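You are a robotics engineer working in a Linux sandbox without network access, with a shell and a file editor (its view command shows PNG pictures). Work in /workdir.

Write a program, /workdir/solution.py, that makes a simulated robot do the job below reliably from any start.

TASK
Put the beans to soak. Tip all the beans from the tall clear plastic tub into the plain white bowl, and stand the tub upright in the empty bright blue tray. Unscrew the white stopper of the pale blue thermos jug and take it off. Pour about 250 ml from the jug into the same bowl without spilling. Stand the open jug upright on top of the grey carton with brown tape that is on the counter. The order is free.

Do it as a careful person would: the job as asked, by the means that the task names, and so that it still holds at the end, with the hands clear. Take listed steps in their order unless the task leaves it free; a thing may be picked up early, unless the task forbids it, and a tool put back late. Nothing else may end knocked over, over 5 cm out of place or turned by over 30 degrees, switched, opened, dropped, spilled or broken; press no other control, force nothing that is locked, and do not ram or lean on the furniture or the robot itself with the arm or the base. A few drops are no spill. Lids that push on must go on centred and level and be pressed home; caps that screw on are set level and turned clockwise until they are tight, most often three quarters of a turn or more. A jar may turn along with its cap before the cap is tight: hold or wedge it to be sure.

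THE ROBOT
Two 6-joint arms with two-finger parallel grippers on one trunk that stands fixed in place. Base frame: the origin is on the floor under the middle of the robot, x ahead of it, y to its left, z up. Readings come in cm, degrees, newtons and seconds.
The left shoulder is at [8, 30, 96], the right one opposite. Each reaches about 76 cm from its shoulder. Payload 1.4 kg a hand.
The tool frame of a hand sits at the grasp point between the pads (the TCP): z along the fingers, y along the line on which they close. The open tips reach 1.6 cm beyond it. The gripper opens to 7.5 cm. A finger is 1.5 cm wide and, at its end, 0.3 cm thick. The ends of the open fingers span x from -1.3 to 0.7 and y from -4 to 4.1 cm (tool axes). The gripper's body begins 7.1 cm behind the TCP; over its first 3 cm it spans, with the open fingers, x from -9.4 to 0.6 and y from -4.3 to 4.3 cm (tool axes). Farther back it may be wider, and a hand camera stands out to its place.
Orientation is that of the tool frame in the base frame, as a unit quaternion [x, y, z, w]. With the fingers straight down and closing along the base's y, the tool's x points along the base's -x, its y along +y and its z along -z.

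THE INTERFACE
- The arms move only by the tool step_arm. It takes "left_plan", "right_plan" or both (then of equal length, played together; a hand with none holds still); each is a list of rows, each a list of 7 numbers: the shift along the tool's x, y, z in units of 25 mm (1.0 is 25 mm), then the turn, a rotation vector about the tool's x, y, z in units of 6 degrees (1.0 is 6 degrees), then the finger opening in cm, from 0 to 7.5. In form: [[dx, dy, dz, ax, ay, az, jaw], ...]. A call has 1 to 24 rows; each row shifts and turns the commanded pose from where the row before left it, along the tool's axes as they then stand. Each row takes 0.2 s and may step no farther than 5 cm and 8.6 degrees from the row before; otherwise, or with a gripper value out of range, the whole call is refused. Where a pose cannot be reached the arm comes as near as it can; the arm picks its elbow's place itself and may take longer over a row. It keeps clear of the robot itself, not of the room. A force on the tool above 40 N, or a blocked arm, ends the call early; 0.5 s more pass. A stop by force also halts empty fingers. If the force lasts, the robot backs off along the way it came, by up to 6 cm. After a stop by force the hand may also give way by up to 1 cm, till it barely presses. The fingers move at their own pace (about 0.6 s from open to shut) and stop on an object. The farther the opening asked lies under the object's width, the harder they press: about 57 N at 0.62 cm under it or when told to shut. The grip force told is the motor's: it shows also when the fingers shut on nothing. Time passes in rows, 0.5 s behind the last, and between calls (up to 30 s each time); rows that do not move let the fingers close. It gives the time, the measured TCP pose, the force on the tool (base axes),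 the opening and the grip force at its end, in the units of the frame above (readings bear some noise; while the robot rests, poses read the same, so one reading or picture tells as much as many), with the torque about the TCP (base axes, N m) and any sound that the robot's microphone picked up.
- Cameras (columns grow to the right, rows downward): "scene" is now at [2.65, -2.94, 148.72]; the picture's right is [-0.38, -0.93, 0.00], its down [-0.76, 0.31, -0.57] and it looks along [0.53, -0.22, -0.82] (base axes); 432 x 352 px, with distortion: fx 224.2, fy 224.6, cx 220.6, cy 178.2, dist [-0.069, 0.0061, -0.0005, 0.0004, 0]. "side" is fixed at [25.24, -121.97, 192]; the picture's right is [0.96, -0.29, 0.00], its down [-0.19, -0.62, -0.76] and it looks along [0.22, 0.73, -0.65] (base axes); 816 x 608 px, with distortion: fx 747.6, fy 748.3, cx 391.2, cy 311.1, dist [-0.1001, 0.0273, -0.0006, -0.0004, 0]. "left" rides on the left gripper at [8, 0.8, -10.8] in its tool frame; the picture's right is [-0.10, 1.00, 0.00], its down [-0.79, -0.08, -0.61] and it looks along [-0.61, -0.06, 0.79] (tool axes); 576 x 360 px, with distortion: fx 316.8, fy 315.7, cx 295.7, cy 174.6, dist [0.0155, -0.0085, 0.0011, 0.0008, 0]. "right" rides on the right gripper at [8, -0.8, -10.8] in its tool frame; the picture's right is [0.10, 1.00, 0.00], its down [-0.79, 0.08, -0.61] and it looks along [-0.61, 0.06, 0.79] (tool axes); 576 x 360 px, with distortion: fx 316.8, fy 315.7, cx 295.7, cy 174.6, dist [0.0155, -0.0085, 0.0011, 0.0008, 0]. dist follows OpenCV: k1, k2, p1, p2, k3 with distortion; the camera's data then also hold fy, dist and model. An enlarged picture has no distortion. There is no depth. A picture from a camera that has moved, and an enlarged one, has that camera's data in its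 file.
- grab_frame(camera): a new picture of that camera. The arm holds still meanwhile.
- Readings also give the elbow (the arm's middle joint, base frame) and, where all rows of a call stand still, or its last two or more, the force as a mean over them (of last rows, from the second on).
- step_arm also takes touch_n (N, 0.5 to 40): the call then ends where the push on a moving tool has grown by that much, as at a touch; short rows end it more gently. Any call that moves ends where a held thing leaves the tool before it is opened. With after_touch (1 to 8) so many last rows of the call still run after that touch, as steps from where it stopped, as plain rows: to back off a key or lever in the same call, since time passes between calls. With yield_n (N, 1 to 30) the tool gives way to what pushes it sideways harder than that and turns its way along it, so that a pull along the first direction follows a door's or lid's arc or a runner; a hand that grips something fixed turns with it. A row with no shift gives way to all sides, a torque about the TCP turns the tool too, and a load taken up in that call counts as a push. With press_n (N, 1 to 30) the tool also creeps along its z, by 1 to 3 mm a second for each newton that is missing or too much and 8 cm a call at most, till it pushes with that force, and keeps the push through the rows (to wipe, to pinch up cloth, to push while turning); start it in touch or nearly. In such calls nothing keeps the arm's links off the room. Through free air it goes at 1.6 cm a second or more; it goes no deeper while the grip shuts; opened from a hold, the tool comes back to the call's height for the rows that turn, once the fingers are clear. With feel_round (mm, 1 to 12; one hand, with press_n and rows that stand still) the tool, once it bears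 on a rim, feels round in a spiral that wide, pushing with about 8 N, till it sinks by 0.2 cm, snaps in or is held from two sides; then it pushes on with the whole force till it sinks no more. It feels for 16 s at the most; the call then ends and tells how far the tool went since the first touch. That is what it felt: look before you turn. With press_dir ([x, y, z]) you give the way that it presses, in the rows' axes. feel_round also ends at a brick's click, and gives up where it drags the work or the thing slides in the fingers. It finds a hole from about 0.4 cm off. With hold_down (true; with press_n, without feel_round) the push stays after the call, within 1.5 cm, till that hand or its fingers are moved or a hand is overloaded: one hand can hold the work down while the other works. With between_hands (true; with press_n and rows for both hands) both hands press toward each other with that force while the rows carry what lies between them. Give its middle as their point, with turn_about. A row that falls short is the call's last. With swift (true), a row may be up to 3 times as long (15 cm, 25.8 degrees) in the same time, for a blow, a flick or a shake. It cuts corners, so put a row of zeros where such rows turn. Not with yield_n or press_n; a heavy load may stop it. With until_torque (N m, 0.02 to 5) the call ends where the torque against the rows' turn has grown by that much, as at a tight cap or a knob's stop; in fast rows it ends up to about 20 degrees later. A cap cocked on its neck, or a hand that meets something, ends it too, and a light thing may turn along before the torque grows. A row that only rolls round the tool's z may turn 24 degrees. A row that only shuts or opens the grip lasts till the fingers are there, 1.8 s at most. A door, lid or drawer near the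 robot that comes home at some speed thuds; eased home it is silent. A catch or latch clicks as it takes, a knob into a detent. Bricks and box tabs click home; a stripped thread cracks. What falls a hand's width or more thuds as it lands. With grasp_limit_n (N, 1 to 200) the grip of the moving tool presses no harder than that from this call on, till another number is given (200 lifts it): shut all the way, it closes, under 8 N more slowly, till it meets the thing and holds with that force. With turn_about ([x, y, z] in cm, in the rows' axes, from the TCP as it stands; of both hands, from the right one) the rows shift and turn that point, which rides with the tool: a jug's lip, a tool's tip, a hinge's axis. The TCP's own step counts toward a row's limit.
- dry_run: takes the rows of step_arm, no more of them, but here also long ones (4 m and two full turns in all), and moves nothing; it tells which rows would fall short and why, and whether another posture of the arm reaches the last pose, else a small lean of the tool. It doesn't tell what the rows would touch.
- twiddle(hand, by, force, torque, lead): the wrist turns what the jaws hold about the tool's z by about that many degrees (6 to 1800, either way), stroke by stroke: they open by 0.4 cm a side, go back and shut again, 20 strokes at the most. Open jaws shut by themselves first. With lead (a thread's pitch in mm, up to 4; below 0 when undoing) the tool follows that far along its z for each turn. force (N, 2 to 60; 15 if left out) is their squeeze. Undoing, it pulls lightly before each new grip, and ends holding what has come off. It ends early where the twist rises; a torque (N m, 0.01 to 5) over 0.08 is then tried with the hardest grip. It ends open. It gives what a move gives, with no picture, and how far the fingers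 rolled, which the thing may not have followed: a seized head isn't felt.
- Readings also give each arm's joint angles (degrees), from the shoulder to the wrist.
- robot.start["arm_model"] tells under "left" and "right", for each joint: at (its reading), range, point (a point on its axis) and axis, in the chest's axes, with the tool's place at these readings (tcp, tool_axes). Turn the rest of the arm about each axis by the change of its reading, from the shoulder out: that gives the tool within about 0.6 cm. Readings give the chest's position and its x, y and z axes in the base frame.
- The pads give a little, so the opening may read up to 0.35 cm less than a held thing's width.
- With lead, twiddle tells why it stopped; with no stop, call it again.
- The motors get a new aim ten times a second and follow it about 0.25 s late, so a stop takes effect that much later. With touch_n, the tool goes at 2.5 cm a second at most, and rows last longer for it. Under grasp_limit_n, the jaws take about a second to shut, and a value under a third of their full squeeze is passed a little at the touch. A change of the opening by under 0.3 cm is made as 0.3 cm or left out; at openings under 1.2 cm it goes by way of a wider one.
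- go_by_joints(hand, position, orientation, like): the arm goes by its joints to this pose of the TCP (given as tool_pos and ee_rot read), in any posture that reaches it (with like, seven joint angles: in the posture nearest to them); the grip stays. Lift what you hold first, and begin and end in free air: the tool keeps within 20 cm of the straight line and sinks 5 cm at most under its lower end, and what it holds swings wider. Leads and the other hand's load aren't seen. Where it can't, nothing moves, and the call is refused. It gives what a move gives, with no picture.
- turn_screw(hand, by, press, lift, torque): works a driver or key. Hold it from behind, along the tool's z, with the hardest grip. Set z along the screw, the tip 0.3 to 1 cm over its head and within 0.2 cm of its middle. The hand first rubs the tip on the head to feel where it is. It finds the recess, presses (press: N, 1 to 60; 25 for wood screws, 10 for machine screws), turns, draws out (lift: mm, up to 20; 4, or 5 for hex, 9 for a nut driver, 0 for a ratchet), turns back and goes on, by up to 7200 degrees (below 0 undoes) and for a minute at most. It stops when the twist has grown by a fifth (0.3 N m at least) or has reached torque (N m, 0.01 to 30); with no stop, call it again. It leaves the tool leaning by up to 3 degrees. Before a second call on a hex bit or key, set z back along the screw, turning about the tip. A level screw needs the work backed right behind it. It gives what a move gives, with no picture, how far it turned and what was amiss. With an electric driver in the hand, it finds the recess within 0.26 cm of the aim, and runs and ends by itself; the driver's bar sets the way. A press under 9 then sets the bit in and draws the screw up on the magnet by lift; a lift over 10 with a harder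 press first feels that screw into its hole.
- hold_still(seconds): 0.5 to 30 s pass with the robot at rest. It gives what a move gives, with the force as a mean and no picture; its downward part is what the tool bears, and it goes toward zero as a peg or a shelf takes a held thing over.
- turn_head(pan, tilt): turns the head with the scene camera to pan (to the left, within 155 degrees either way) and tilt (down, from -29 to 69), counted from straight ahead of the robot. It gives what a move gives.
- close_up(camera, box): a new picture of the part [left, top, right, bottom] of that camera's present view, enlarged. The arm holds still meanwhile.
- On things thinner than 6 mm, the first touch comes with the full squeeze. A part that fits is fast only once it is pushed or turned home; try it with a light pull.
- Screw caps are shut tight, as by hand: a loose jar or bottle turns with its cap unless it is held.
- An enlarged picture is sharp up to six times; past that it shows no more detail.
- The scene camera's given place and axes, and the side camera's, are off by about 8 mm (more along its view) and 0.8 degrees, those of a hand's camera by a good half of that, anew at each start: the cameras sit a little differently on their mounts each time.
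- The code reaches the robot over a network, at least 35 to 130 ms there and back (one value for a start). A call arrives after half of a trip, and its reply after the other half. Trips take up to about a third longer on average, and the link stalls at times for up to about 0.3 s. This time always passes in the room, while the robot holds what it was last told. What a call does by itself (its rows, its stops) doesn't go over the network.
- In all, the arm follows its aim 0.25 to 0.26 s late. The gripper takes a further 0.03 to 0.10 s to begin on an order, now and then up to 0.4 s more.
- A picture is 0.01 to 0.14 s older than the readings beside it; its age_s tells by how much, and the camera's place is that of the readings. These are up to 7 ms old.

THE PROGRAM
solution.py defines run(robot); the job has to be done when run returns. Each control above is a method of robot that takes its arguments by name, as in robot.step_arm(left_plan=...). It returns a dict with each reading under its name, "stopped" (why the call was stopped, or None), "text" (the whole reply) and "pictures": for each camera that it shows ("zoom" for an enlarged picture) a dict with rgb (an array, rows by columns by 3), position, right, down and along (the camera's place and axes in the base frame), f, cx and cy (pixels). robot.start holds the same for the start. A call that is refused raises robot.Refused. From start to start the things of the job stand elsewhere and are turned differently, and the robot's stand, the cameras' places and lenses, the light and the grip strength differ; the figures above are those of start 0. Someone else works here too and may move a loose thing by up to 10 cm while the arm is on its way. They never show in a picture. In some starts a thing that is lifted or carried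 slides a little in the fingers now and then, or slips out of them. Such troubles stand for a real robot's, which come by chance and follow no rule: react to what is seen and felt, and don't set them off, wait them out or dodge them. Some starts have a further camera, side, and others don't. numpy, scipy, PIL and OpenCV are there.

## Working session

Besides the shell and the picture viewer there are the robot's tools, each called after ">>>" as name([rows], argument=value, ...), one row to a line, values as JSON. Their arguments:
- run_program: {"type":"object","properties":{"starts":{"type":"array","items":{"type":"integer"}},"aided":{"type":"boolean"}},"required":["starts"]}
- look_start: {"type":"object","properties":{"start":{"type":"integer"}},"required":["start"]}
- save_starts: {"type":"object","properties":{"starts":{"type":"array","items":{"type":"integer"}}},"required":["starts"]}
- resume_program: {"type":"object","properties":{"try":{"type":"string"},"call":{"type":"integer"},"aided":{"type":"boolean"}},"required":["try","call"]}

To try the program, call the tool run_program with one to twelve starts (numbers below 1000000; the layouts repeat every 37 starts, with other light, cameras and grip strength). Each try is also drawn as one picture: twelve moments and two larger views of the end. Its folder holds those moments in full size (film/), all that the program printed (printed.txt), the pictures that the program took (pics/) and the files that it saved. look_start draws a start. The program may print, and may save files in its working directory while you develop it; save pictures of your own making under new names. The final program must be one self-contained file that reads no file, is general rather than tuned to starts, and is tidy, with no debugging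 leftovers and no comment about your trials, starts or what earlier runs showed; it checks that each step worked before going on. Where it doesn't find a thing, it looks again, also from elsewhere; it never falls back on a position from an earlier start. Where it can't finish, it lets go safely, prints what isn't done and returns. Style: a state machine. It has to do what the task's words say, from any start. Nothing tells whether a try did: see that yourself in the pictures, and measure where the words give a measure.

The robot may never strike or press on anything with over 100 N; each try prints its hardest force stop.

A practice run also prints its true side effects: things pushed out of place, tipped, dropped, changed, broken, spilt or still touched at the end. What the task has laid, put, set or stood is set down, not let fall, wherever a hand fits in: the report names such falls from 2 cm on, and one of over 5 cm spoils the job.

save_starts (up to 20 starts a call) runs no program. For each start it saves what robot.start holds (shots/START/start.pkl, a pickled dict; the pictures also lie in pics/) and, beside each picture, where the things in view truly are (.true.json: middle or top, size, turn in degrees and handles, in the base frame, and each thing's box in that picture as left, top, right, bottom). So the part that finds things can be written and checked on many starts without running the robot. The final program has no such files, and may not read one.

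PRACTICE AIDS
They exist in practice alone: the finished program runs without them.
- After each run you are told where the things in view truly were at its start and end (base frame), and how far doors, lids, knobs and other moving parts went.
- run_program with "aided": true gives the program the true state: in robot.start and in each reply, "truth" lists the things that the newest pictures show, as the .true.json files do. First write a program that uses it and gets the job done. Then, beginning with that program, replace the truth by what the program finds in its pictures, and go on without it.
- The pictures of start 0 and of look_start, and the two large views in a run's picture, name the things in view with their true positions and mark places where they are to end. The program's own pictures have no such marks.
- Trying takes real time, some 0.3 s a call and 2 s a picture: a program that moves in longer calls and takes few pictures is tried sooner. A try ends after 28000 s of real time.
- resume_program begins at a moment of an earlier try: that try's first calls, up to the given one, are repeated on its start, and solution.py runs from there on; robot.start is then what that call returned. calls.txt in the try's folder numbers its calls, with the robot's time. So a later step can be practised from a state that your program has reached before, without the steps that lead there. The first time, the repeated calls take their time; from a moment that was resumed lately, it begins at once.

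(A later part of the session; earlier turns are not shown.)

```bash
cd /workdir && ls && wc -l src/* && cat build.sh && cat src/80_job.py
```

```text
__pycache__
build.sh
dd.py
dev.py
ed.py
fake.py
layouts.py
lg.py
mkexp.py
mont.py
moved.py
old
pics
runs
shots
solution.py
src
start0
summ.py
t_cues.py
t_fing.py
t_gauge.py
t_knob.py
t_neck.py
t_plan.py
t_shape.py
t_sight.py
t_sight2.py
t_track.py
t_tub.py
t_tub2.py
t_unfold.py
t_water.py
t_wide.py
t_yaw.py
vis.py
    39 src/10_head.py
   138 src/20_geometry.py
    94 src/30_room.py
   141 src/40_linkage.py
   259 src/50_plans.py
   181 src/60_arm.py
   130 src/70_view.py
   176 src/72_models.py
   239 src/74_eyes.py
   494 src/80_job.py
     9 src/95_truth.py
   113 src/96_aided.py
     6 src/97_exp.py
    94 src/kin.py
  2113 total
#!/bin/bash
cd /workdir; cat $(for n in "$@"; do ls src/${n}_*.py; done) > solution.py; python -m py_compile solution.py && wc -l solution.py
# ---------------------------------------------------------------- the job

PLACES = vector(*grid(np.arange(COUNTER_EDGE + 2.0, 101.0, 1.5), np.arange(-90.0, 75.0, 1.5), [COUNTER]))
STEPS = {"stopper": "the stopper is not off the jug", "water": "the bowl does not hold the water",
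         "jug": "the jug does not stand on the carton", "beans": "the beans are not all in the bowl",
         "tub": "the tub does not stand in the tray"}
MOST_SETBACKS = 7           # for each errand: the survey, the jug and the tub
HINGE_SQUEEZE = 8.0         # so light that the jug's handle can turn between the fingers
AFTERFLOW_ML = 25.0         # what still runs while the jug is tilted back
THREAD_TURN = 400.0         # the stopper stays in its thread for at least this turn


class Job:
    """The state machine. Each state does one step, checks it, and returns the next state."""

    def __init__(self, robot):
        self.robot = robot
        self.arms = Arm(robot, "left"), Arm(robot, "right")
        self.holder = self.turner = self.tipper = None
        self.eyes = Eyes(robot)
        self.things = {}
        self.done = dict.fromkeys(STEPS, False)
        self.errand, self.failed = "survey", None
        self.setbacks, self.visits = Counter(), Counter()
        self.unscrewed = 0.0

    def run(self):
        state = self.unfold
        while state:
            self.visits[state] += 1
            try:
                state = state()
            except (Setback, self.robot.Refused) as setback:
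                print(f"{state.__name__}: {setback}")
                self.failed = state
                self.setbacks.update((self.errand, state))
                state = self.recover if self.setbacks[self.errand] <= MOST_SETBACKS + 3 else None
        for step, complaint in STEPS.items():
            if not self.done[step]:
                print("Not done:", complaint)

    # ------------------------------------------------------------ keeping track of the things

    def look_of(self, name):
        return OPEN_JUG if name == "jug" and self.done["stopper"] else LOOKS[name]

    def solids(self, arm, *skip):
        """What the arm has to keep clear of: the things but those named, the clutter, and the other arm."""
        found = [s for name, thing in self.things.items() if name not in skip for s in solids_of(name, thing)]
        for other in self.arms:
            if other is not arm and not other.parked:
                found += other.as_solids(other.pose, other.opening)
        return found + self.eyes.clutter

    def round_about(self, name):
        at = self.things[name].at
        return at + vector(*grid(*[np.arange(-13.5, 13.6, 1.5)] * 2, [0.0]))

    def seek(self, name, places):
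        pose = self.eyes.search(self.look_of(name), places)
        if pose is None:
            raise Setback(f"the {name} is not to be seen")
        return pose

    def locate(self, name):
        """Find a thing in plain view anew, round the place where it was."""
        pose = self.seek(name, self.round_about(name))
        self.things[name] = self.eyes.standing(self.look_of(name), pose, self.things[name].at[2])
        return self.things[name]

    def refresh(self, name):
        """Look whether a thing, which may be partly hidden, has been moved; if so, note its new place."""
        look, old = self.look_of(name), self.things[name]
        staying = self.eyes.inspect(look, old.pose, (1.2, 1.2, 1.0, 2.0, 2.0, 3.0))[1]
        if staying > 0.75:
            return False
        self.eyes.glance()
        pose, match = self.eyes.scan(look, self.round_about(name))
        moved = match > max(staying + 0.13, look.least_match)
        if moved:
            self.things[name] = self.eyes.standing(look, pose, old.at[2])
        return moved

    def confirm(self, name):
        if self.refresh(name):
            raise Setback(f"the {name} has been moved")

    def watch(self, arm):
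        """Look at the jug in the hand. A small offset of its handle is the arm's error; the rest has slipped."""
        seen = self.eyes.track(arm)
        if seen is not None:
            offset = placed(seen, BAR) - placed(arm.held, BAR)
            arm.correct(offset / max(length(offset) / 2.0, 1.0))
            arm.load.pose = inverse(arm.pose) @ seen
        return seen is not None

    def check_jug(self, arm):
        if not self.watch(arm):
            raise Setback("the jug is not to be seen in the hand")
        arm.check_grip()

    def tub_in_tray(self):
        pose, match = self.eyes.inspect(TUB_TOP, self.things["tub"].pose, (4.0, 4.0, 2.0, 3.0, 3.0, 0.0))
        foot = self.eyes.standing(TUB_TOP, pose).at
        return match > TUB_TOP.least_match and within(self.things["tray"], TRAY_FLOOR, foot)

    def regauge(self, arm):
        """Note how the tub now sits in the fingers, as the hand's camera sees it."""
        arm.check_grip()
        seen = self.eyes.sight(arm, arm.held, (2.0, 1.5, 3.5, 6.0, 20.0, 0.0), 0.035)
        if seen is not None:
            arm.load.pose = inverse(arm.pose) @ seen

    # ------------------------------------------------------------ shared moves

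    def steer(self, arm, grasp, reach):
        """Correct the arm by what its own camera sees. Gives the grasp, rolled to fit where the fit is tight."""
        pose, middle = self.things[arm.hold.thing].pose, arm.hold.middle
        seen = self.eyes.sight(arm, pose, (reach,) * 3 + (8.0, 8.0, 6.0), [0.013 * reach ** 2] * 3 + [0.03] * 3)
        if seen is None:
            raise Setback(f"the {arm.hand} hand does not see the {arm.hold.thing}")
        arm.correct(placed(pose, middle) - placed(seen, middle))
        ahead = heading(yaw_of(grasp))
        roll = 0.0 if arm.hold is BY_KNOB else dot(rotvec(seen @ inverse(pose)), ahead)
        return about(origin(grasp), spin(ahead, np.clip(roll, -7.0, 7.0))) @ grasp

    def close_in(self, arm, grasp):
        """Bring the open hand the last bit to the grasp. A thing that keeps receding is being pushed."""
        arm.settle(0.4, 2)
        arm.glide(self.steer(arm, grasp, 2.5), 1.2)
        bias = arm.bias
        for attempt in range(4):
            arm.settle()
            goal = self.steer(arm, grasp, 1.5)
            if length(origin(arm.pose) - origin(goal)) < arm.hold.slack * (1.0 + attempt / 3.0):
                return
            if length(arm.bias - bias) > 2.5:
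                break
            arm.hop(goal)
        raise Setback(f"the {arm.hand} hand does not get round the {arm.hold.thing}")

    def reach_for(self, arm, hold, grasp):
        arm.jaw = hold.jaw
        arm.travel(backed(grasp, *STAND_OFF), self.solids(arm))
        if not any(other.hold for other in self.arms):
            self.confirm(hold.thing)
        arm.hold = hold
        arm.settle(0.4, 2)
        arm.glide(backed(self.steer(arm, grasp, 3.0), 5.5), 1.2)
        arm.correct(0.4 * arm.bias)                     # a look from afar is not wholly trusted
        self.close_in(arm, grasp)

    def pinch_knob(self, arm):
        """Shut the hand on the knob. A narrow grip has only its top, a wide one has the jug's neck."""
        arm.set_jaw(0.0)
        for _ in range(2):
            if 2 * KNOB_RADIUS - 0.25 < arm.opening < BY_KNOB.openings[1]:
                break
            rise = 0.7 if arm.opening > 2 * KNOB_RADIUS else -0.5
            arm.set_jaw(WIDE_JAW)
            arm.hop(shift(rise * Z) @ arm.goal)
            arm.settle(0.25)
            arm.set_jaw(0.0)
        arm.check_grip()
        arm.relax()

    def right_jug(self, arm):
        """Stand the jug on the counter, however it hangs in the hand."""
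        for rise in (5.0, 3.0):
            self.watch(arm)
            goal = plan_righting(arm, arm.load, origin(arm.held), self.solids(arm), self.eyes.bare)
            arm.travel(shift(rise * Z) @ goal, self.solids(arm))
            arm.weigh()
        arm.land(goal)
        arm.set_jaw(0.0, HINGE_SQUEEZE)
        for _ in range(5):
            self.watch(arm)
            if tilt_of(arm.held) < 9.0:
                return
            tools, jugs = swinging_up(arm.pose, arm.held)
            for pose in shift(origin(tools[1:]) - origin(arm.pose)) @ arm.goal:
                arm.glide(pose, 0.8)
            arm.load.pose = inverse(arm.pose) @ jugs[-1]
        arm.relax()
        arm.set_jaw(0.0)
        arm.load.weight = JUG_WEIGHT - WANTED_ML / 100.0
        raise Setback("the jug does not come upright")

    def check_tub_left(self, arm, grasp):
        """Shut the fingers a little, to feel whether the tub, which is wider at its top, has come along."""
        arm.set_jaw(5.5, BY_SIDES.squeeze)
        if arm.opening > 6.5:
            arm.source = shift(self.things.pop("tub").at) @ spin(Z, yaw_of(grasp))
            arm.hold, arm.load = BY_SIDES, tub_load(arm.source, grasp)
            raise Setback("the tub sticks between the fingers")

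    def withdraw(self, arm):
        """Open the hand, note where its load is left, and go home."""
        if arm.load.name:
            at = origin(arm.held)
            on_carton = within(self.things["carton"], CARTON_SIZE, at)
            floor = COUNTER + (CARTON_SIZE[2] if on_carton else 0.0)
            self.things[arm.load.name] = Thing(vector(at[0], at[1], floor), float(bearing(arm.held[:3, 0])))
            arm.load = NO_LOAD
        if arm.hold:
            arm.relax()
            arm.release()
            hold, arm.hold, grasp = arm.hold, None, arm.goal
            for pose in stations(down_the_tub(grasp) if hold is BY_SIDES else grasp, *hold.way_out):
                arm.glide(pose, 1.0)
            if hold is BY_SIDES:
                self.check_tub_left(arm, grasp)
        if not arm.parked:
            arm.trim = np.zeros(6)
            arm.travel(arm.home, self.solids(arm), risk=10.0)
            arm.correct(arm.bias)
            arm.hop(arm.home)

    # ------------------------------------------------------------ states: finding out what to do

    def unfold(self):
        for arm in self.arms:
            self.eyes.calibrate(arm)
            arm.unfold()
        return self.survey

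    def survey(self):
        """Find all things, and choose the hand that reaches both the bowl and the carton with the jug."""
        poses = {name: self.seek(name, PLACES) for name in LOOKS}
        correction = self.eyes.level(origin(np.stack(list(poses.values()))))
        self.eyes.glance()
        self.things = {name: self.eyes.standing(LOOKS[name], correction @ pose) for name, pose in poses.items()}
        self.eyes.chart(self.things)
        costs = []
        for arm in self.arms:
            load, solids = jug_load(np.eye(4), handle_grasp(arm, np.eye(4))), self.solids(arm, "jug")
            lighter = replace(load, weight=JUG_WEIGHT - WANTED_ML / 100.0)
            costs.append(pour_options(arm, load, self.things["bowl"], solids, self.eyes.wide.eye)[1].min()
                         + carton_options(arm, lighter, self.things["carton"], solids)[1].min())
        self.holder, self.turner = self.arms[::1 if costs[0] < costs[1] + 0.3 else -1]
        return self.choose

    def review(self):
        """With the hands clear, look how everything stands."""
        if self.errand == "jug":
            jug = self.locate("jug")
            self.done["stopper"] = self.done["stopper"] or self.eyes.is_open(jug)
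            self.done["jug"] = jug.at[2] > COUNTER + 1.0 and within(self.things["carton"], CARTON_SIZE, jug.at, 3.0)
        else:
            self.done["tub"] = self.tub_in_tray()
        if not self.done["tub"]:
            for name in ("bowl", "tray", "tub") + (() if self.done["jug"] else ("carton",)):
                self.refresh(name)
        return self.choose

    def choose(self):
        """The water goes first, as it is measured in the empty bowl."""
        for errand, state in (("jug", self.turn_jug), ("tub", self.take_tub)):
            if not self.done[errand] and self.setbacks[errand] < MOST_SETBACKS and self.visits[state] < 12:
                self.errand = errand
                return state
        return None

    def recover(self):
        """Try the step twice more with what is still well in the hand; else let go and take a fresh look."""
        for arm in self.arms:
            arm.feel()
        carrying = any(arm.laden and not arm.askew for arm in self.arms)
        repeatable = (self.stow_stopper, self.pour_water, self.place_jug, self.tip_beans, self.check_beans,
                      self.place_tub)
        hopeful = self.setbacks[self.failed] % 3 and self.setbacks[self.errand] < MOST_SETBACKS
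        return self.failed if carrying and hopeful and self.failed in repeatable else self.let_go

    def let_go(self):
        """Put down what is still in the hands, and clear them away."""
        for arm in sorted(self.arms, key=lambda arm: arm is self.holder):
            if arm.laden and arm.hold is BY_HANDLE:
                self.right_jug(arm)
            elif arm.laden:
                goal = arm.load.tool_at(arm.source)
                arm.travel(shift(2.5 * Z) @ goal, self.solids(arm, "jug"))
                arm.land(goal)
            self.withdraw(arm)
        if self.setbacks[self.errand] > MOST_SETBACKS:
            return None if self.errand == "survey" else self.choose
        return self.survey if self.errand == "survey" else self.review

    # ------------------------------------------------------------ states: the jug

    def turn_jug(self):
        """Carry the jug by its knob until one hand can take its handle and the other its stopper."""
        arm, jug, solids = self.holder, self.things["jug"], self.solids(self.holder, "jug")
        if self.done["stopper"] or hold_cost(arm, self.turner, jug.at[None], np.array([jug.yaw]), solids)[0] < 1.2:
            return self.hold_jug
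        grasp, path = plan_jug_move(arm, self.turner, jug, solids, self.eyes.bare)
        self.reach_for(arm, BY_KNOB, grasp)
        self.pinch_knob(arm)
        arm.lift(jug_load(jug.pose, arm.pose, 10.0), 2.5)
        arm.weigh()
        for pose in path[1:]:
            arm.check_grip()
            arm.glide(arm.load.tool_at(shift(2.5 * Z) @ pose), 3.0, 6.0)
            arm.source = pose
        arm.land(arm.load.tool_at(path[-1]))
        self.withdraw(arm)
        return self.review

    def hold_jug(self):
        arm = self.holder
        self.reach_for(arm, BY_HANDLE, handle_grasp(arm, self.things["jug"].pose))
        arm.set_jaw(0.0)
        arm.check_grip()
        arm.relax(3)
        return self.lift_jug if self.done["stopper"] else self.unscrew

    def unscrew(self):
        """Turn the stopper stroke by stroke, in the end with a pull, until it comes up."""
        arm, jug = self.turner, self.things["jug"]
        pitch, first, last = plan_strokes(arm, jug.at, self.solids(arm, "jug") + solids_of("jug", jug)[3:])
        start, drift = (first + last) / 2, np.zeros(3)
        self.reach_for(arm, BY_KNOB, knob_grasp(jug.at, start, pitch))
        for _ in range(round(1100.0 / (last - first))):
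            self.pinch_knob(arm)
            self.holder.feel()
            gripped, anchor = arm.pose, placed(inverse(self.holder.pose), origin(arm.pose))
            self.unscrewed += last - start
            pull = 2.5 if self.unscrewed > THREAD_TURN else 0.5
            t = fractions(math.ceil((last - start) / 6.0))
            turning = shift(jug.at + scaled(t, drift + pull * Z)) @ spin(Z, t * (last - start)) @ shift(-jug.at)
            arm.follow(turning @ gripped)
            if self.stopper_rise(anchor) > 1.3:
                arm.glide(shift(1.5 * Z) @ turning[-3] @ gripped, 0.5)
                if self.stopper_rise(anchor) > 2.4 and arm.opening > BY_KNOB.openings[0]:
                    arm.source = shift(jug.at + (KNOB_TOP - STOPPER_HEIGHT) * Z)
                    arm.load = Load("stopper", inverse(gripped) @ arm.source, STOPPER_POINTS)
                    arm.glide(shift(2.5 * Z) @ arm.goal, 0.8)
                    return self.stow_stopper
            drift += (origin(arm.pose) - origin(arm.goal)) * (1.0, 1.0, 0.0)
            start = first
            arm.relax(2)
            arm.set_jaw(WIDE_JAW)
            arm.glide(backed(knob_grasp(jug.at, last, pitch), 3.0, 1.8))
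            arm.follow(backed(knob_grasp(jug.at, last + fractions(12) * (first - last), pitch), 3.0, 1.8))
            arm.glide(backed(knob_grasp(jug.at, first, pitch), 3.0, 0.5))
            self.close_in(arm, knob_grasp(jug.at, first, pitch))
        raise Setback("the stopper does not come loose")

    def stopper_rise(self, anchor):
        """How far the turning hand has risen over the anchor, a point that rides with the holding hand."""
        self.holder.feel()
        return origin(self.turner.pose)[2] - placed(self.holder.pose, anchor)[2]

    def stow_stopper(self):
        arm = self.turner
        arm.check_grip()
        goal = plan_stopper_place(arm, arm.load, self.solids(arm), self.eyes.bare)
        arm.travel(backed(goal, 0.0, 5.0), self.solids(arm))
        arm.check_grip()
        arm.land(goal)
        self.withdraw(arm)
        self.done["stopper"] = self.eyes.is_open(self.things["jug"])
        if not self.done["stopper"]:
            raise Setback("the stopper is still in the jug")
        return self.lift_jug

    def lift_jug(self):
        arm = self.holder
        for name in ("bowl", "carton"):
            self.refresh(name)
        arm.lift(jug_load(self.things.pop("jug").pose, arm.pose, 10.0), 3.0)
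        arm.weigh()
        return self.place_jug if self.done["water"] else self.pour_water

    def pour_water(self):
        arm = self.holder
        self.check_jug(arm)
        self.refresh("bowl")
        bowl = self.things["bowl"]
        paths, costs = pour_options(arm, arm.load, bowl, self.solids(arm), self.eyes.wide.eye)
        jugs = paths[cheapest(costs, "the jug does not reach the bowl")] @ arm.load.pose
        arm.travel(arm.load.tool_at(shift(2.0 * Z) @ jugs[0]), self.solids(arm))
        arm.settle(0.5, 2)
        self.check_jug(arm)
        self.confirm("bowl")
        self.meter(arm, bowl, shift(self.eyes.bowl_view(bowl)[1] - bowl.at) @ jugs)
        self.robot.hold_still(seconds=3.0)
        water = self.eyes.water_in(bowl)
        if water < WANTED_ML - AFTERFLOW_ML - 5.0:
            raise Setback(f"only {water:.0f} ml are in the bowl")
        print(f"The bowl holds {water:.0f} ml.")
        self.done["water"] = True
        return self.place_jug

    def meter(self, arm, bowl, jugs):
        """Tilt the jug through its poses, ever more slowly, till what still runs will be enough; then tilt it back."""
        def tilted(deg):
            k = min(np.searchsorted(JUG_TILTS, deg, "right"), len(jugs) - 1)
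            t = (deg - JUG_TILTS[k - 1]) / (JUG_TILTS[k] - JUG_TILTS[k - 1])
            return arm.load.tool_at(blend(jugs[k - 1], jugs[k], np.array([t]))[0])

        tilt, weight = JUG_TILTS[0], arm.load.weight
        before = last = water = self.eyes.water_in(bowl)
        try:
            while water + 0.5 * (water - last) + AFTERFLOW_ML < WANTED_ML and tilt < JUG_TILTS[-1]:
                if water < before + 20.0:
                    tilt += np.interp(tilt, (70.0, 86.0), (7.0, 1.3))
                else:
                    tilt += 1.0 if water < 0.45 * WANTED_ML else 0.4
                arm.follow([tilted(tilt)])
                if 77.0 < tilt < 82.0:
                    self.check_jug(arm)
                last, water = water, self.eyes.water_in(bowl)
                arm.load.weight = weight - (water - before) / 100.0
        finally:
            for deg in np.linspace(tilt, JUG_TILTS[0], 6)[1:] if arm.laden and not arm.askew else ():
                arm.hop(tilted(deg))

    def place_jug(self):
        arm = self.holder
        self.check_jug(arm)
        for rise in (6.0, 4.0):
            tools, costs = carton_options(arm, arm.load, self.things["carton"], self.solids(arm))
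            costs += length(origin(tools) - origin(arm.pose)) / 50.0
            goal = tools[cheapest(costs, "the jug does not reach the carton")] @ arm.load.pose
            arm.travel(arm.load.tool_at(shift(rise * Z) @ goal), self.solids(arm))
            arm.weigh()
            arm.settle(0.5, 2)
            self.check_jug(arm)
        self.confirm("carton")
        arm.land(arm.load.tool_at(goal))
        self.withdraw(arm)
        return self.review

    # ------------------------------------------------------------ states: the tub

    def take_tub(self):
        tub, solids = self.locate("tub"), self.solids(None, "tub")
        uses = [lambda arm, load: tipping_options(arm, load, self.things["bowl"], solids),
                lambda arm, load: tray_options(arm, load, self.things["tray"], self.solids(arm, "tub", "tray"))]
        arm, grasp = plan_tub_grasp(self.arms, tub, uses, solids)
        self.tipper = arm
        self.reach_for(arm, BY_SIDES, grasp)
        arm.set_jaw(0.0)
        arm.check_grip()
        arm.relax()
        load = tub_load(shift(self.things.pop("tub").at) @ spin(Z, yaw_of(arm.pose)), arm.pose)
        arm.correct(arm.bias * (0.6, 0.6, 0.0))         # much of it comes from nudging the tub, and holds only here
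        arm.lift(load, 5.0)
        return self.place_tub if self.done["beans"] else self.tip_beans

    def tip_beans(self):
        arm = self.tipper
        for loyalty in (0.0, 0.02):
            self.regauge(arm)
            paths, costs = tipping_options(arm, arm.load, self.things["bowl"], self.solids(arm))
            costs += loyalty * length(rotvec(inverse(arm.pose) @ paths[:, 0]))
            tools = paths[cheapest(costs, "the tub does not reach the bowl")]
            arm.travel(tools[0], self.solids(arm))
        self.confirm("bowl")
        arm.settle(0.4, 2)
        arm.follow(blend(tools[:-1], tools[1:], fractions(6)).reshape(-1, 4, 4))
        arm.follow(tools[[-2, -2, -1, -1, -1] * 3])
        arm.load.weight = 0.3
        arm.glide(TUB_RETURN @ tools[-1])
        arm.follow(TUB_RETURN @ blend(tools[:0:-1], tools[-2::-1], fractions(2)).reshape(-1, 4, 4))
        return self.check_beans

    def check_beans(self):
        """Show the inside of the tub to the head camera, and look for the heap in the bowl."""
        arm = self.tipper
        tools, costs = showing_options(arm, arm.load, self.eyes.wide.eye, self.solids(arm))
        arm.travel(tools[cheapest(costs, "the tub cannot be shown")], self.solids(arm))
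        self.regauge(arm)
        self.done["beans"] = not self.eyes.beans_in_tub(arm.held)
        return self.place_tub if self.done["beans"] or self.visits[self.tip_beans] > 3 else self.tip_beans

    def place_tub(self):
        arm = self.tipper
        self.refresh("tray")
        paths, costs = tray_options(arm, arm.load, self.things["tray"], self.solids(arm, "tray"))
        path = paths[cheapest(costs, "the tub does not reach the tray")] @ arm.load.pose
        arm.travel(arm.load.tool_at(path[0]), self.solids(arm))
        arm.settle(0.4, 2)
        self.regauge(arm)
        self.confirm("tray")
        arm.glide(arm.load.tool_at(path[1]))
        arm.land(arm.load.tool_at(path[2]))
        self.withdraw(arm)
        self.done["beans"] &= self.eyes.beans_in_bowl(self.things["bowl"])
        return self.review


def run(robot):
    Job(robot).run()
```

```bash
cd /workdir && cat src/10_head.py src/20_geometry.py src/30_room.py src/40_linkage.py
```

```text
"""Put the beans to soak.

One hand turns the thermos jug by its stopper, if need be, and then holds it by its handle while the
other unscrews the stopper and sets it down. The jug is tilted until the head camera sees 250 ml in
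the bowl, and is stood on the carton. Then the beans are tipped in and the tub is stood in the tray.

Lengths are in cm, angles in degrees, forces in newtons. Poses are 4 x 4 matrices in the base frame;
most functions take stacks of them, so that many ways to move are weighed at once.
"""
import math
from collections import Counter
from dataclasses import dataclass, replace

import cv2
import numpy as np
from scipy.spatial.transform import Rotation

COUNTER = 85.0
COUNTER_EDGE = 28.0

# Round things as (radius, height) profiles over their foot.
JUG_PROFILE = [(6.5, 0.0), (6.5, 17.0), (3.2, 21.7), (3.2, 24.2)]
JUG_LIP = (4.0, 0.0, 24.2)
HANDLE_REACH, HANDLE_RADIUS, HANDLE_LOW, HANDLE_HIGH = 11.65, 0.85, 6.5, 16.2
KNOB_RADIUS, KNOB_TOP = 1.8, 26.6
STOPPER_RADIUS, STOPPER_HEIGHT = 2.45, 4.6
TUB_PROFILE = [(3.1, 0.0), (3.8, 11.0)]
BOWL_RADIUS, BOWL_HEIGHT = 9.5, 8.5
BOWL_INSIDE = [(3.1, 1.0), (4.3, 2.25), (6.25, 4.6), (7.6, 6.35), (9.15, 8.5)]
CARTON_SIZE, TAPE_WIDTH = (26.0, 16.0, 9.0), 4.8
TRAY_SIZE, TRAY_FLOOR = (24.3, 31.4, 7.5), (17.9, 25.0, 0.3)

WANTED_ML = 250.0


class Setback(Exception):
    """A step did not work out; the state machine decides what to try next."""


# ---------------------------------------------------------------- geometry

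X, Y, Z = np.eye(3)


def vector(x, y, z):
    return np.stack(np.broadcast_arrays(x, y, z), -1).astype(float)


def heading(deg):
    return vector(np.cos(np.radians(deg)), np.sin(np.radians(deg)), 0.0)


def bearing(v):
    return np.degrees(np.arctan2(v[..., 1], v[..., 0]))


def wrap(deg):
    return (deg + 180.0) % 360.0 - 180.0


def length(v):
    return np.linalg.norm(v, axis=-1)


def dot(a, b):
    return np.sum(a * b, axis=-1)


def scaled(factor, v):
    return np.asarray(factor, float)[..., None] * v


def grid(*axes):
    """Every combination of the values, as one flat array for each axis."""
    return [a.ravel() for a in np.meshgrid(*axes, indexing="ij")]


def shift(v):
    v = np.asarray(v, float)
    pose = np.tile(np.eye(4), v.shape[:-1] + (1, 1))
    pose[..., :3, 3] = v
    return pose


def twist(v):
    v = np.asarray(v, float)
    pose = np.tile(np.eye(4), v.shape[:-1] + (1, 1))
    turns = Rotation.from_rotvec(v.reshape(-1, 3), degrees=True).as_matrix()
    pose[..., :3, :3] = turns.reshape(v.shape[:-1] + (3, 3))
    return pose


def spin(axis, deg):
    return twist(scaled(deg, axis))


def about(point, turn):
    """The turn made about the point."""
    return shift(point) @ turn @ shift(np.negative(point))


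def aim(point, yaw, pitch):
    """A tool pose with the fingers along yaw, pitch degrees downward, and the camera underneath."""
    return shift(point) @ spin(Z, yaw) @ spin(Y, 90.0 + np.asarray(pitch))


def origin(pose):
    return pose[..., :3, 3]


def rotvec(pose):
    turns = Rotation.from_matrix(pose[..., :3, :3].reshape(-1, 3, 3))
    return turns.as_rotvec(degrees=True).reshape(pose.shape[:-2] + (3,))


def inverse(pose):
    return np.linalg.inv(pose)


def carried(pose, points):
    """The points (n x 3) of a body that stands at each of the poses."""
    return points @ np.swapaxes(pose[..., :3, :3], -1, -2) + origin(pose)[..., None, :]


def placed(pose, point):
    return pose[..., :3, :3] @ point + origin(pose)


def yaw_of(tool):
    return bearing(tool[..., :3, 1]) - 90.0


def tilt_of(pose):
    return np.degrees(np.arccos(np.clip(pose[..., 2, 2], -1.0, 1.0)))


def backed(tool, back, up=0.0):
    """The tool pose drawn back level, and raised."""
    return shift(scaled(up, Z) - scaled(back, heading(yaw_of(tool)))) @ tool


def blend(a, b, t):
    """Poses on the straight way from a to b, at the fractions t."""
    a, b = a[..., None, :, :], b[..., None, :, :]
    poses = a @ twist(scaled(t, rotvec(inverse(a) @ b)))
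    poses[..., :3, 3] = origin(a) + scaled(t, origin(b) - origin(a))
    return poses


def fractions(n):
    return np.arange(1, n + 1) / n


def steps_between(a, b, cm, deg):
    return max(1, math.ceil(max(length(origin(b) - origin(a)) / cm, length(rotvec(inverse(a) @ b)) / deg)))


def ring(radius, height, n=12):
    return radius * heading(np.arange(n) * 360.0 / n) + height * Z


def disc(radius, height):
    return np.vstack([ring(r, height, round(40 * r)) for r in np.arange(0.2, radius, 0.15)])


def radius_at(profile, height):
    radii, heights = np.transpose(profile)
    return np.interp(height, heights, radii)


def skin(profile, spacing=3.0):
    """Points all over a round thing."""
    top = profile[-1][1]
    heights = np.linspace(0.0, top, math.ceil(top / spacing) + 1)
    return np.vstack([ring(radius_at(profile, h), h, 8) for h in heights])


# ---------------------------------------------------------------- the things and the room they take

@dataclass
class Thing:
    """Where a thing's foot stands. The jug's yaw is the way its spout points, opposite the handle."""
    at: np.ndarray
    yaw: float = 0.0

    @property
    def pose(self):
        return shift(self.at) @ spin(Z, self.yaw)


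def solid(middle, low, high, radius=0.0, half=(0.0, 0.0), yaw=0.0):
    """An upright box with rounded edges; with a radius alone, a cylinder."""
    return [middle[0], middle[1], low, high, radius, half[0], half[1], math.radians(yaw)]


def within(thing, size, point, inset=0.0):
    """Whether the point lies over a box of that size."""
    return bool((abs(placed(inverse(thing.pose), point)[:2]) < np.divide(size[:2], 2) - inset).all())


def solids_of(name, thing):
    at, foot, ahead = thing.at, thing.at[2], heading(thing.yaw)
    if name == "jug":
        return [solid(at, foot, foot + 19.0, 6.5), solid(at, foot, foot + 24.2, 4.5),
                solid(at, foot, foot + KNOB_TOP, STOPPER_RADIUS),
                solid(at - 9.0 * ahead, foot + 5.6, foot + 17.1, HANDLE_RADIUS, (2.65, 0.0), thing.yaw)]
    if name == "carton":
        return [solid(at, foot, foot + CARTON_SIZE[2], half=np.divide(CARTON_SIZE[:2], 2), yaw=thing.yaw)]
    if name == "tray":
        walls = []
        for side in range(4):
            outer, inner, span = TRAY_SIZE[side % 2] / 2, TRAY_FLOOR[side % 2] / 2, TRAY_SIZE[1 - side % 2] / 2
            yaw = thing.yaw + 90.0 * side
            walls.append(solid(at + (0.75 * outer + 0.25 * inner) * heading(yaw), foot, foot + TRAY_SIZE[2],
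                               half=((outer - inner) / 4, span), yaw=yaw))
        return walls
    radius, height = {"bowl": (BOWL_RADIUS, BOWL_HEIGHT), "tub": TUB_PROFILE[-1],
                      "stopper": (STOPPER_RADIUS, STOPPER_HEIGHT)}[name]
    return [solid(at, foot, foot + height, radius)]


def gap(points, solids):
    """How far each point is from the nearest of the solids; below zero inside one."""
    x, y, z = np.moveaxis(np.asarray(points, np.float32), -1, 0)
    nearest = np.full(x.shape, 99.0, np.float32)
    for mx, my, low, high, radius, hx, hy, yaw in np.asarray(solids, np.float32).reshape(-1, 8):
        u = abs((x - mx) * np.cos(yaw) + (y - my) * np.sin(yaw)) - hx
        v = abs((y - my) * np.cos(yaw) - (x - mx) * np.sin(yaw)) - hy
        side = np.sqrt(np.maximum(u, 0) ** 2 + np.maximum(v, 0) ** 2) + np.minimum(np.maximum(u, v), 0) - radius
        over = np.maximum(low - z, z - high)
        away = np.sqrt(np.maximum(side, 0) ** 2 + np.maximum(over, 0) ** 2) + np.minimum(np.maximum(side, over), 0)
        nearest = np.minimum(nearest, away)
    return nearest


FURNITURE = [solid((70.0, 0.0), 0.0, COUNTER, half=(45.0, 150.0))]
TRUNK = [solid((3.0, 0.0), 0.0, 86.5, half=(12.5, 42.5)), solid((-5.0, 0.0), 0.0, 160.0, 3.0)]
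ARM_BASES = [solid((6.0, y), 0.0, 100.0, 6.0) for y in (-30.0, 30.0)]

JUG_POINTS = np.vstack([skin(JUG_PROFILE), [JUG_LIP],
                        vector(*grid([-HANDLE_REACH - HANDLE_RADIUS, -9.0], [0.0], [5.6, 11.0, 17.1]))])
TUB_POINTS = skin(TUB_PROFILE)
STOPPER_POINTS = skin([(STOPPER_RADIUS, 0.0), (STOPPER_RADIUS, STOPPER_HEIGHT)])


def hand_points(jaw):
    """Points on the fingers, the gripper's body and the camera, in the tool frame."""
    half = jaw / 2
    outline = [(0.7, half + 0.3, 1.6), (-0.7, half + 0.3, 1.6), (0.7, half + 0.9, -1.5), (-3.3, half + 0.9, -1.5),
               (0.7, half + 1.5, -4.3), (-5.8, half + 1.5, -4.3), (0.7, 4.3, -7.1), (-4.4, 4.3, -7.1),
               (-9.4, 4.3, -7.1), (0.7, 4.3, -10.1), (-4.4, 4.3, -10.1), (-9.4, 4.3, -10.1), (0.7, 1.4, -7.1),
               (-8.0, half + 2.8, -4.4), (9.7, 2.9, -9.5), (11.1, 2.9, -11.3), (7.8, 2.9, -13.9), (5.0, 2.0, -12.5)]
    return np.vstack([outline, np.multiply(outline, (1.0, -1.0, 1.0))])


@dataclass
class Load:
    """What a hand holds: the thing's pose in the tool frame, its points, its weight and where that acts."""
    name: str
    pose: np.ndarray
    points: np.ndarray
    weight: float = 0.0
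    centre: tuple = (0.0, 0.0, 0.0)

    def tool_at(self, pose):
        return pose @ inverse(self.pose)


NO_LOAD = Load("", np.eye(4), np.zeros((0, 3)))


# ---------------------------------------------------------------- the arm's build, and planning with it

UPPER_ARM, FOREARM, FOREARM_BEND, WRIST, HAND, CRANK = 26.4, 25.22, 13.76, 7.42, 16.6, 4.45
JOINT_LOW = np.array([-148.0, -88.0, FOREARM_BEND + 6.0, -88.0, 2.0, -118.0])
JOINT_HIGH = np.array([173.0, 118.0, 175.0, 88.0, 178.0, 118.0])
STIFFNESS = np.array([80.0, 80.0, 80.0, 12.0, 12.0, 12.0])     # N m per radian
LINK_RADIUS = 3.5


def shortfall(value, wanted):
    return np.maximum(1.0 - value / wanted, 0.0) ** 2


class Linkage:
    """Kinematics of one arm, and the cost of moving it through given poses."""

    def __init__(self, hand):
        self.hand = hand
        self.side = 1.0 if hand == "left" else -1.0
        self.root = np.array([6.0, 30.0 * self.side, 96.0])

    def solve(self, tool):
        """Joint angles for tool poses; out of reach, the elbow comes out a little beyond its limit."""
        x, z = tool[..., :3, 0], tool[..., :3, 2]
        hub = origin(tool) - HAND * z - CRANK * x - self.root
        yaw = bearing(hub)
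        out, across = heading(yaw), heading(yaw + 90.0)
        pitch = (np.arctan2(dot(z, out), z[..., 2]) + np.pi / 2) % (2 * np.pi) - np.pi / 2
        far, high = dot(hub, out) - 2.0 - WRIST * np.sin(pitch), hub[..., 2] - WRIST * np.cos(pitch)
        fold = np.clip((far ** 2 + high ** 2 - UPPER_ARM ** 2 - FOREARM ** 2) / (2 * UPPER_ARM * FOREARM), -1, 0.9946)
        bend = np.arccos(fold)
        lean = np.arctan2(far, high) - np.arctan2(FOREARM * np.sin(bend), UPPER_ARM + FOREARM * fold)
        level = np.cross(across, scaled(np.sin(pitch), out) + scaled(np.cos(pitch), Z))
        roll = np.degrees(np.arctan2(dot(np.cross(level, x), z), dot(level, x)))
        swing = np.degrees(np.arcsin(np.clip(dot(z, across), -1, 1)))
        shoulder, elbow = np.degrees(lean), np.degrees(bend) + FOREARM_BEND
        return np.stack([-self.side * yaw, shoulder, elbow, wrap(np.degrees(pitch) - shoulder - elbow),
                         90.0 + self.side * swing, -self.side * roll], -1)

    def place(self, q):
        """The tool's pose at these joint angles, with a point on each joint's axis and the axis itself."""
        q = np.moveaxis(q, -1, 0)
        plane = spin(Z, -self.side * q[0])
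        out, across = plane[..., :3, 0], plane[..., :3, 1]

        def along(deg):
            return scaled(np.sin(np.radians(deg)), out) + scaled(np.cos(np.radians(deg)), Z)

        shoulder = self.root + 2.0 * out
        elbow = shoulder + UPPER_ARM * along(q[1])
        wrist = elbow + FOREARM * along(q[1] + q[2] - FOREARM_BEND)
        hub = wrist + WRIST * along(q[1] + q[2] + q[3])
        link = shift(hub) @ plane @ spin(Y, q[1] + q[2] + q[3])
        tool = link @ spin(X, -self.side * (q[4] - 90.0)) @ spin(Z, -self.side * q[5]) @ shift((CRANK, 0.0, HAND))
        points = np.stack(np.broadcast_arrays(self.root, shoulder, elbow, wrist, hub, hub), -2)
        axes = np.stack(np.broadcast_arrays(-self.side * Z, across, across, across, -self.side * link[..., :3, 0],
                                            -self.side * tool[..., :3, 2]), -2)
        return tool, points, axes

    def sag(self, q, load):
        """How far the soft joints give under each newton of the load's weight."""
        tool, points, axes = self.place(q)
        centre = carried(tool @ load.pose, np.array([load.centre]))
        return np.degrees(dot(axes, np.cross((centre - points) / 100.0, Z)) / STIFFNESS)

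    def links(self, q):
        """Middles of the balls that enclose the arm from the elbow to the gripper's body."""
        tool, points, axes = self.place(q)
        elbow, wrist, hub = points[..., 2, :], points[..., 3, :], points[..., 4, :]
        motor = hub + 6.0 * self.side * axes[..., 4, :]
        forearm = [elbow + t * (wrist - elbow) for t in np.linspace(0.0, 1.0, 5)]
        return np.stack(forearm + [hub, motor, hub + 4.0 * tool[..., :3, 2]], -2)

    def as_solids(self, tool, jaw):
        balls = [(p, LINK_RADIUS) for p in self.links(self.solve(tool))]
        balls += [(p, 1.0) for p in carried(tool, hand_points(jaw))]
        return [solid(p, p[2] - r, p[2] + r, r) for p, r in balls]

    def clearance(self, tools, solids, jaw, load=NO_LOAD):
        """The least gap of arm, hand and load from the solids, at each pose."""
        points = np.vstack([hand_points(jaw), carried(load.pose, load.points)])
        hand = gap(carried(tools, points), solids + TRUNK + ARM_BASES).min(-1)
        return np.minimum(hand, gap(self.links(self.solve(tools)), solids + TRUNK).min(-1) - LINK_RADIUS)

    def strain(self, tools, load=NO_LOAD):
        """A cost for each pose: zero in comfort, 1 at a joint's limit, infinite beyond."""
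        q = self.solve(tools)
        sag = self.sag(q, load) * load.weight if load.weight else np.zeros(6)
        slack = np.minimum(np.minimum(q, q + sag) - JOINT_LOW, JOINT_HIGH - np.maximum(q, q + sag)).min(-1)
        spare_reach = (UPPER_ARM + FOREARM) * (1.0 - np.cos(np.radians(q[..., 2] - FOREARM_BEND) / 2))
        return np.where(slack > 0, np.maximum(shortfall(slack, 18.0), shortfall(spare_reach, 3.0)), np.inf)

    def cost(self, paths, solids, jaw, load=NO_LOAD, margin=3.0, least=0.5):
        """A cost for each path (a row of tool poses): its worst strain and its narrowest gap."""
        cost = self.strain(paths, load).max(-1)
        fit = np.isfinite(cost)
        if fit.any():
            room = self.clearance(paths[fit], solids, jaw, load).min(-1)
            cost[fit] += np.where(room > least, 2.0 * shortfall(room, margin), np.inf)
        return cost

    def sweep(self, a, b, n):
        """Poses from a to b that swing round the arm's root."""
        turns = [bearing(origin(pose) - self.root) for pose in (a, b)]
        flat = [spin(Z, -turn) @ shift(-self.root) @ pose for turn, pose in zip(turns, (a, b))]
        t = fractions(n)
        return shift(self.root) @ spin(Z, scaled(turns[0], 1 - t) + scaled(turns[1], t)) @ blend(*flat, t)

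    def route(self, a, b, solids, jaw, load=NO_LOAD, risk=np.inf):
        """A way from a to b: up and in as far as needed, across, and out and down.

        The risk is the cost of passing a joint's limit or of coming too near a thing.
        """
        def detours(pose):
            rise, draw = grid([0.0, 3.0, 7.0, 12.0, 18.0, 26.0], [0.0, 8.0, 18.0])
            return shift(scaled(rise, Z) - scaled(draw, heading(bearing(origin(pose) - self.root)))) @ pose

        def toll(legs, least):
            strain = np.minimum(self.strain(legs, load), risk)
            room = self.clearance(legs, solids, jaw, load)
            way = length(np.diff(origin(legs), axis=-2)).sum(-1)
            narrow = 6.0 * shortfall(room, 5.0).mean(-1) + 4.0 * shortfall(room.min(-1), 4.0)
            narrow += np.where(room.min(-1) > least, 0.0, 3.0 * risk)
            return strain.max(-1) + 0.5 * strain.mean(-1) + way / 40.0 + narrow

        least = np.minimum(self.clearance(np.stack([a, b]), solids, jaw, load) - 0.4, 1.5)
        first, last = detours(a), detours(b)
        leave, arrive = toll(self.sweep(a, first, 5), least[0]), toll(self.sweep(b, last, 5), least[1])
        i, j = grid(np.flatnonzero(np.isfinite(leave)), np.flatnonzero(np.isfinite(arrive)))
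        costs = leave[i] + arrive[j] + toll(self.sweep(first[i], last[j], 14), least.min()) if len(i) else []
        best = cheapest(costs, f"no clear way for the {self.hand} arm")
        stops = [a, first[i[best]], last[j[best]], b]
        return np.concatenate([self.sweep(p, q, steps_between(p, q, 2.0, 4.0)) for p, q in zip(stops, stops[1:])])


def cheapest(costs, complaint):
    if not np.isfinite(costs).any():
        raise Setback(complaint)
    return int(np.argmin(costs))
```

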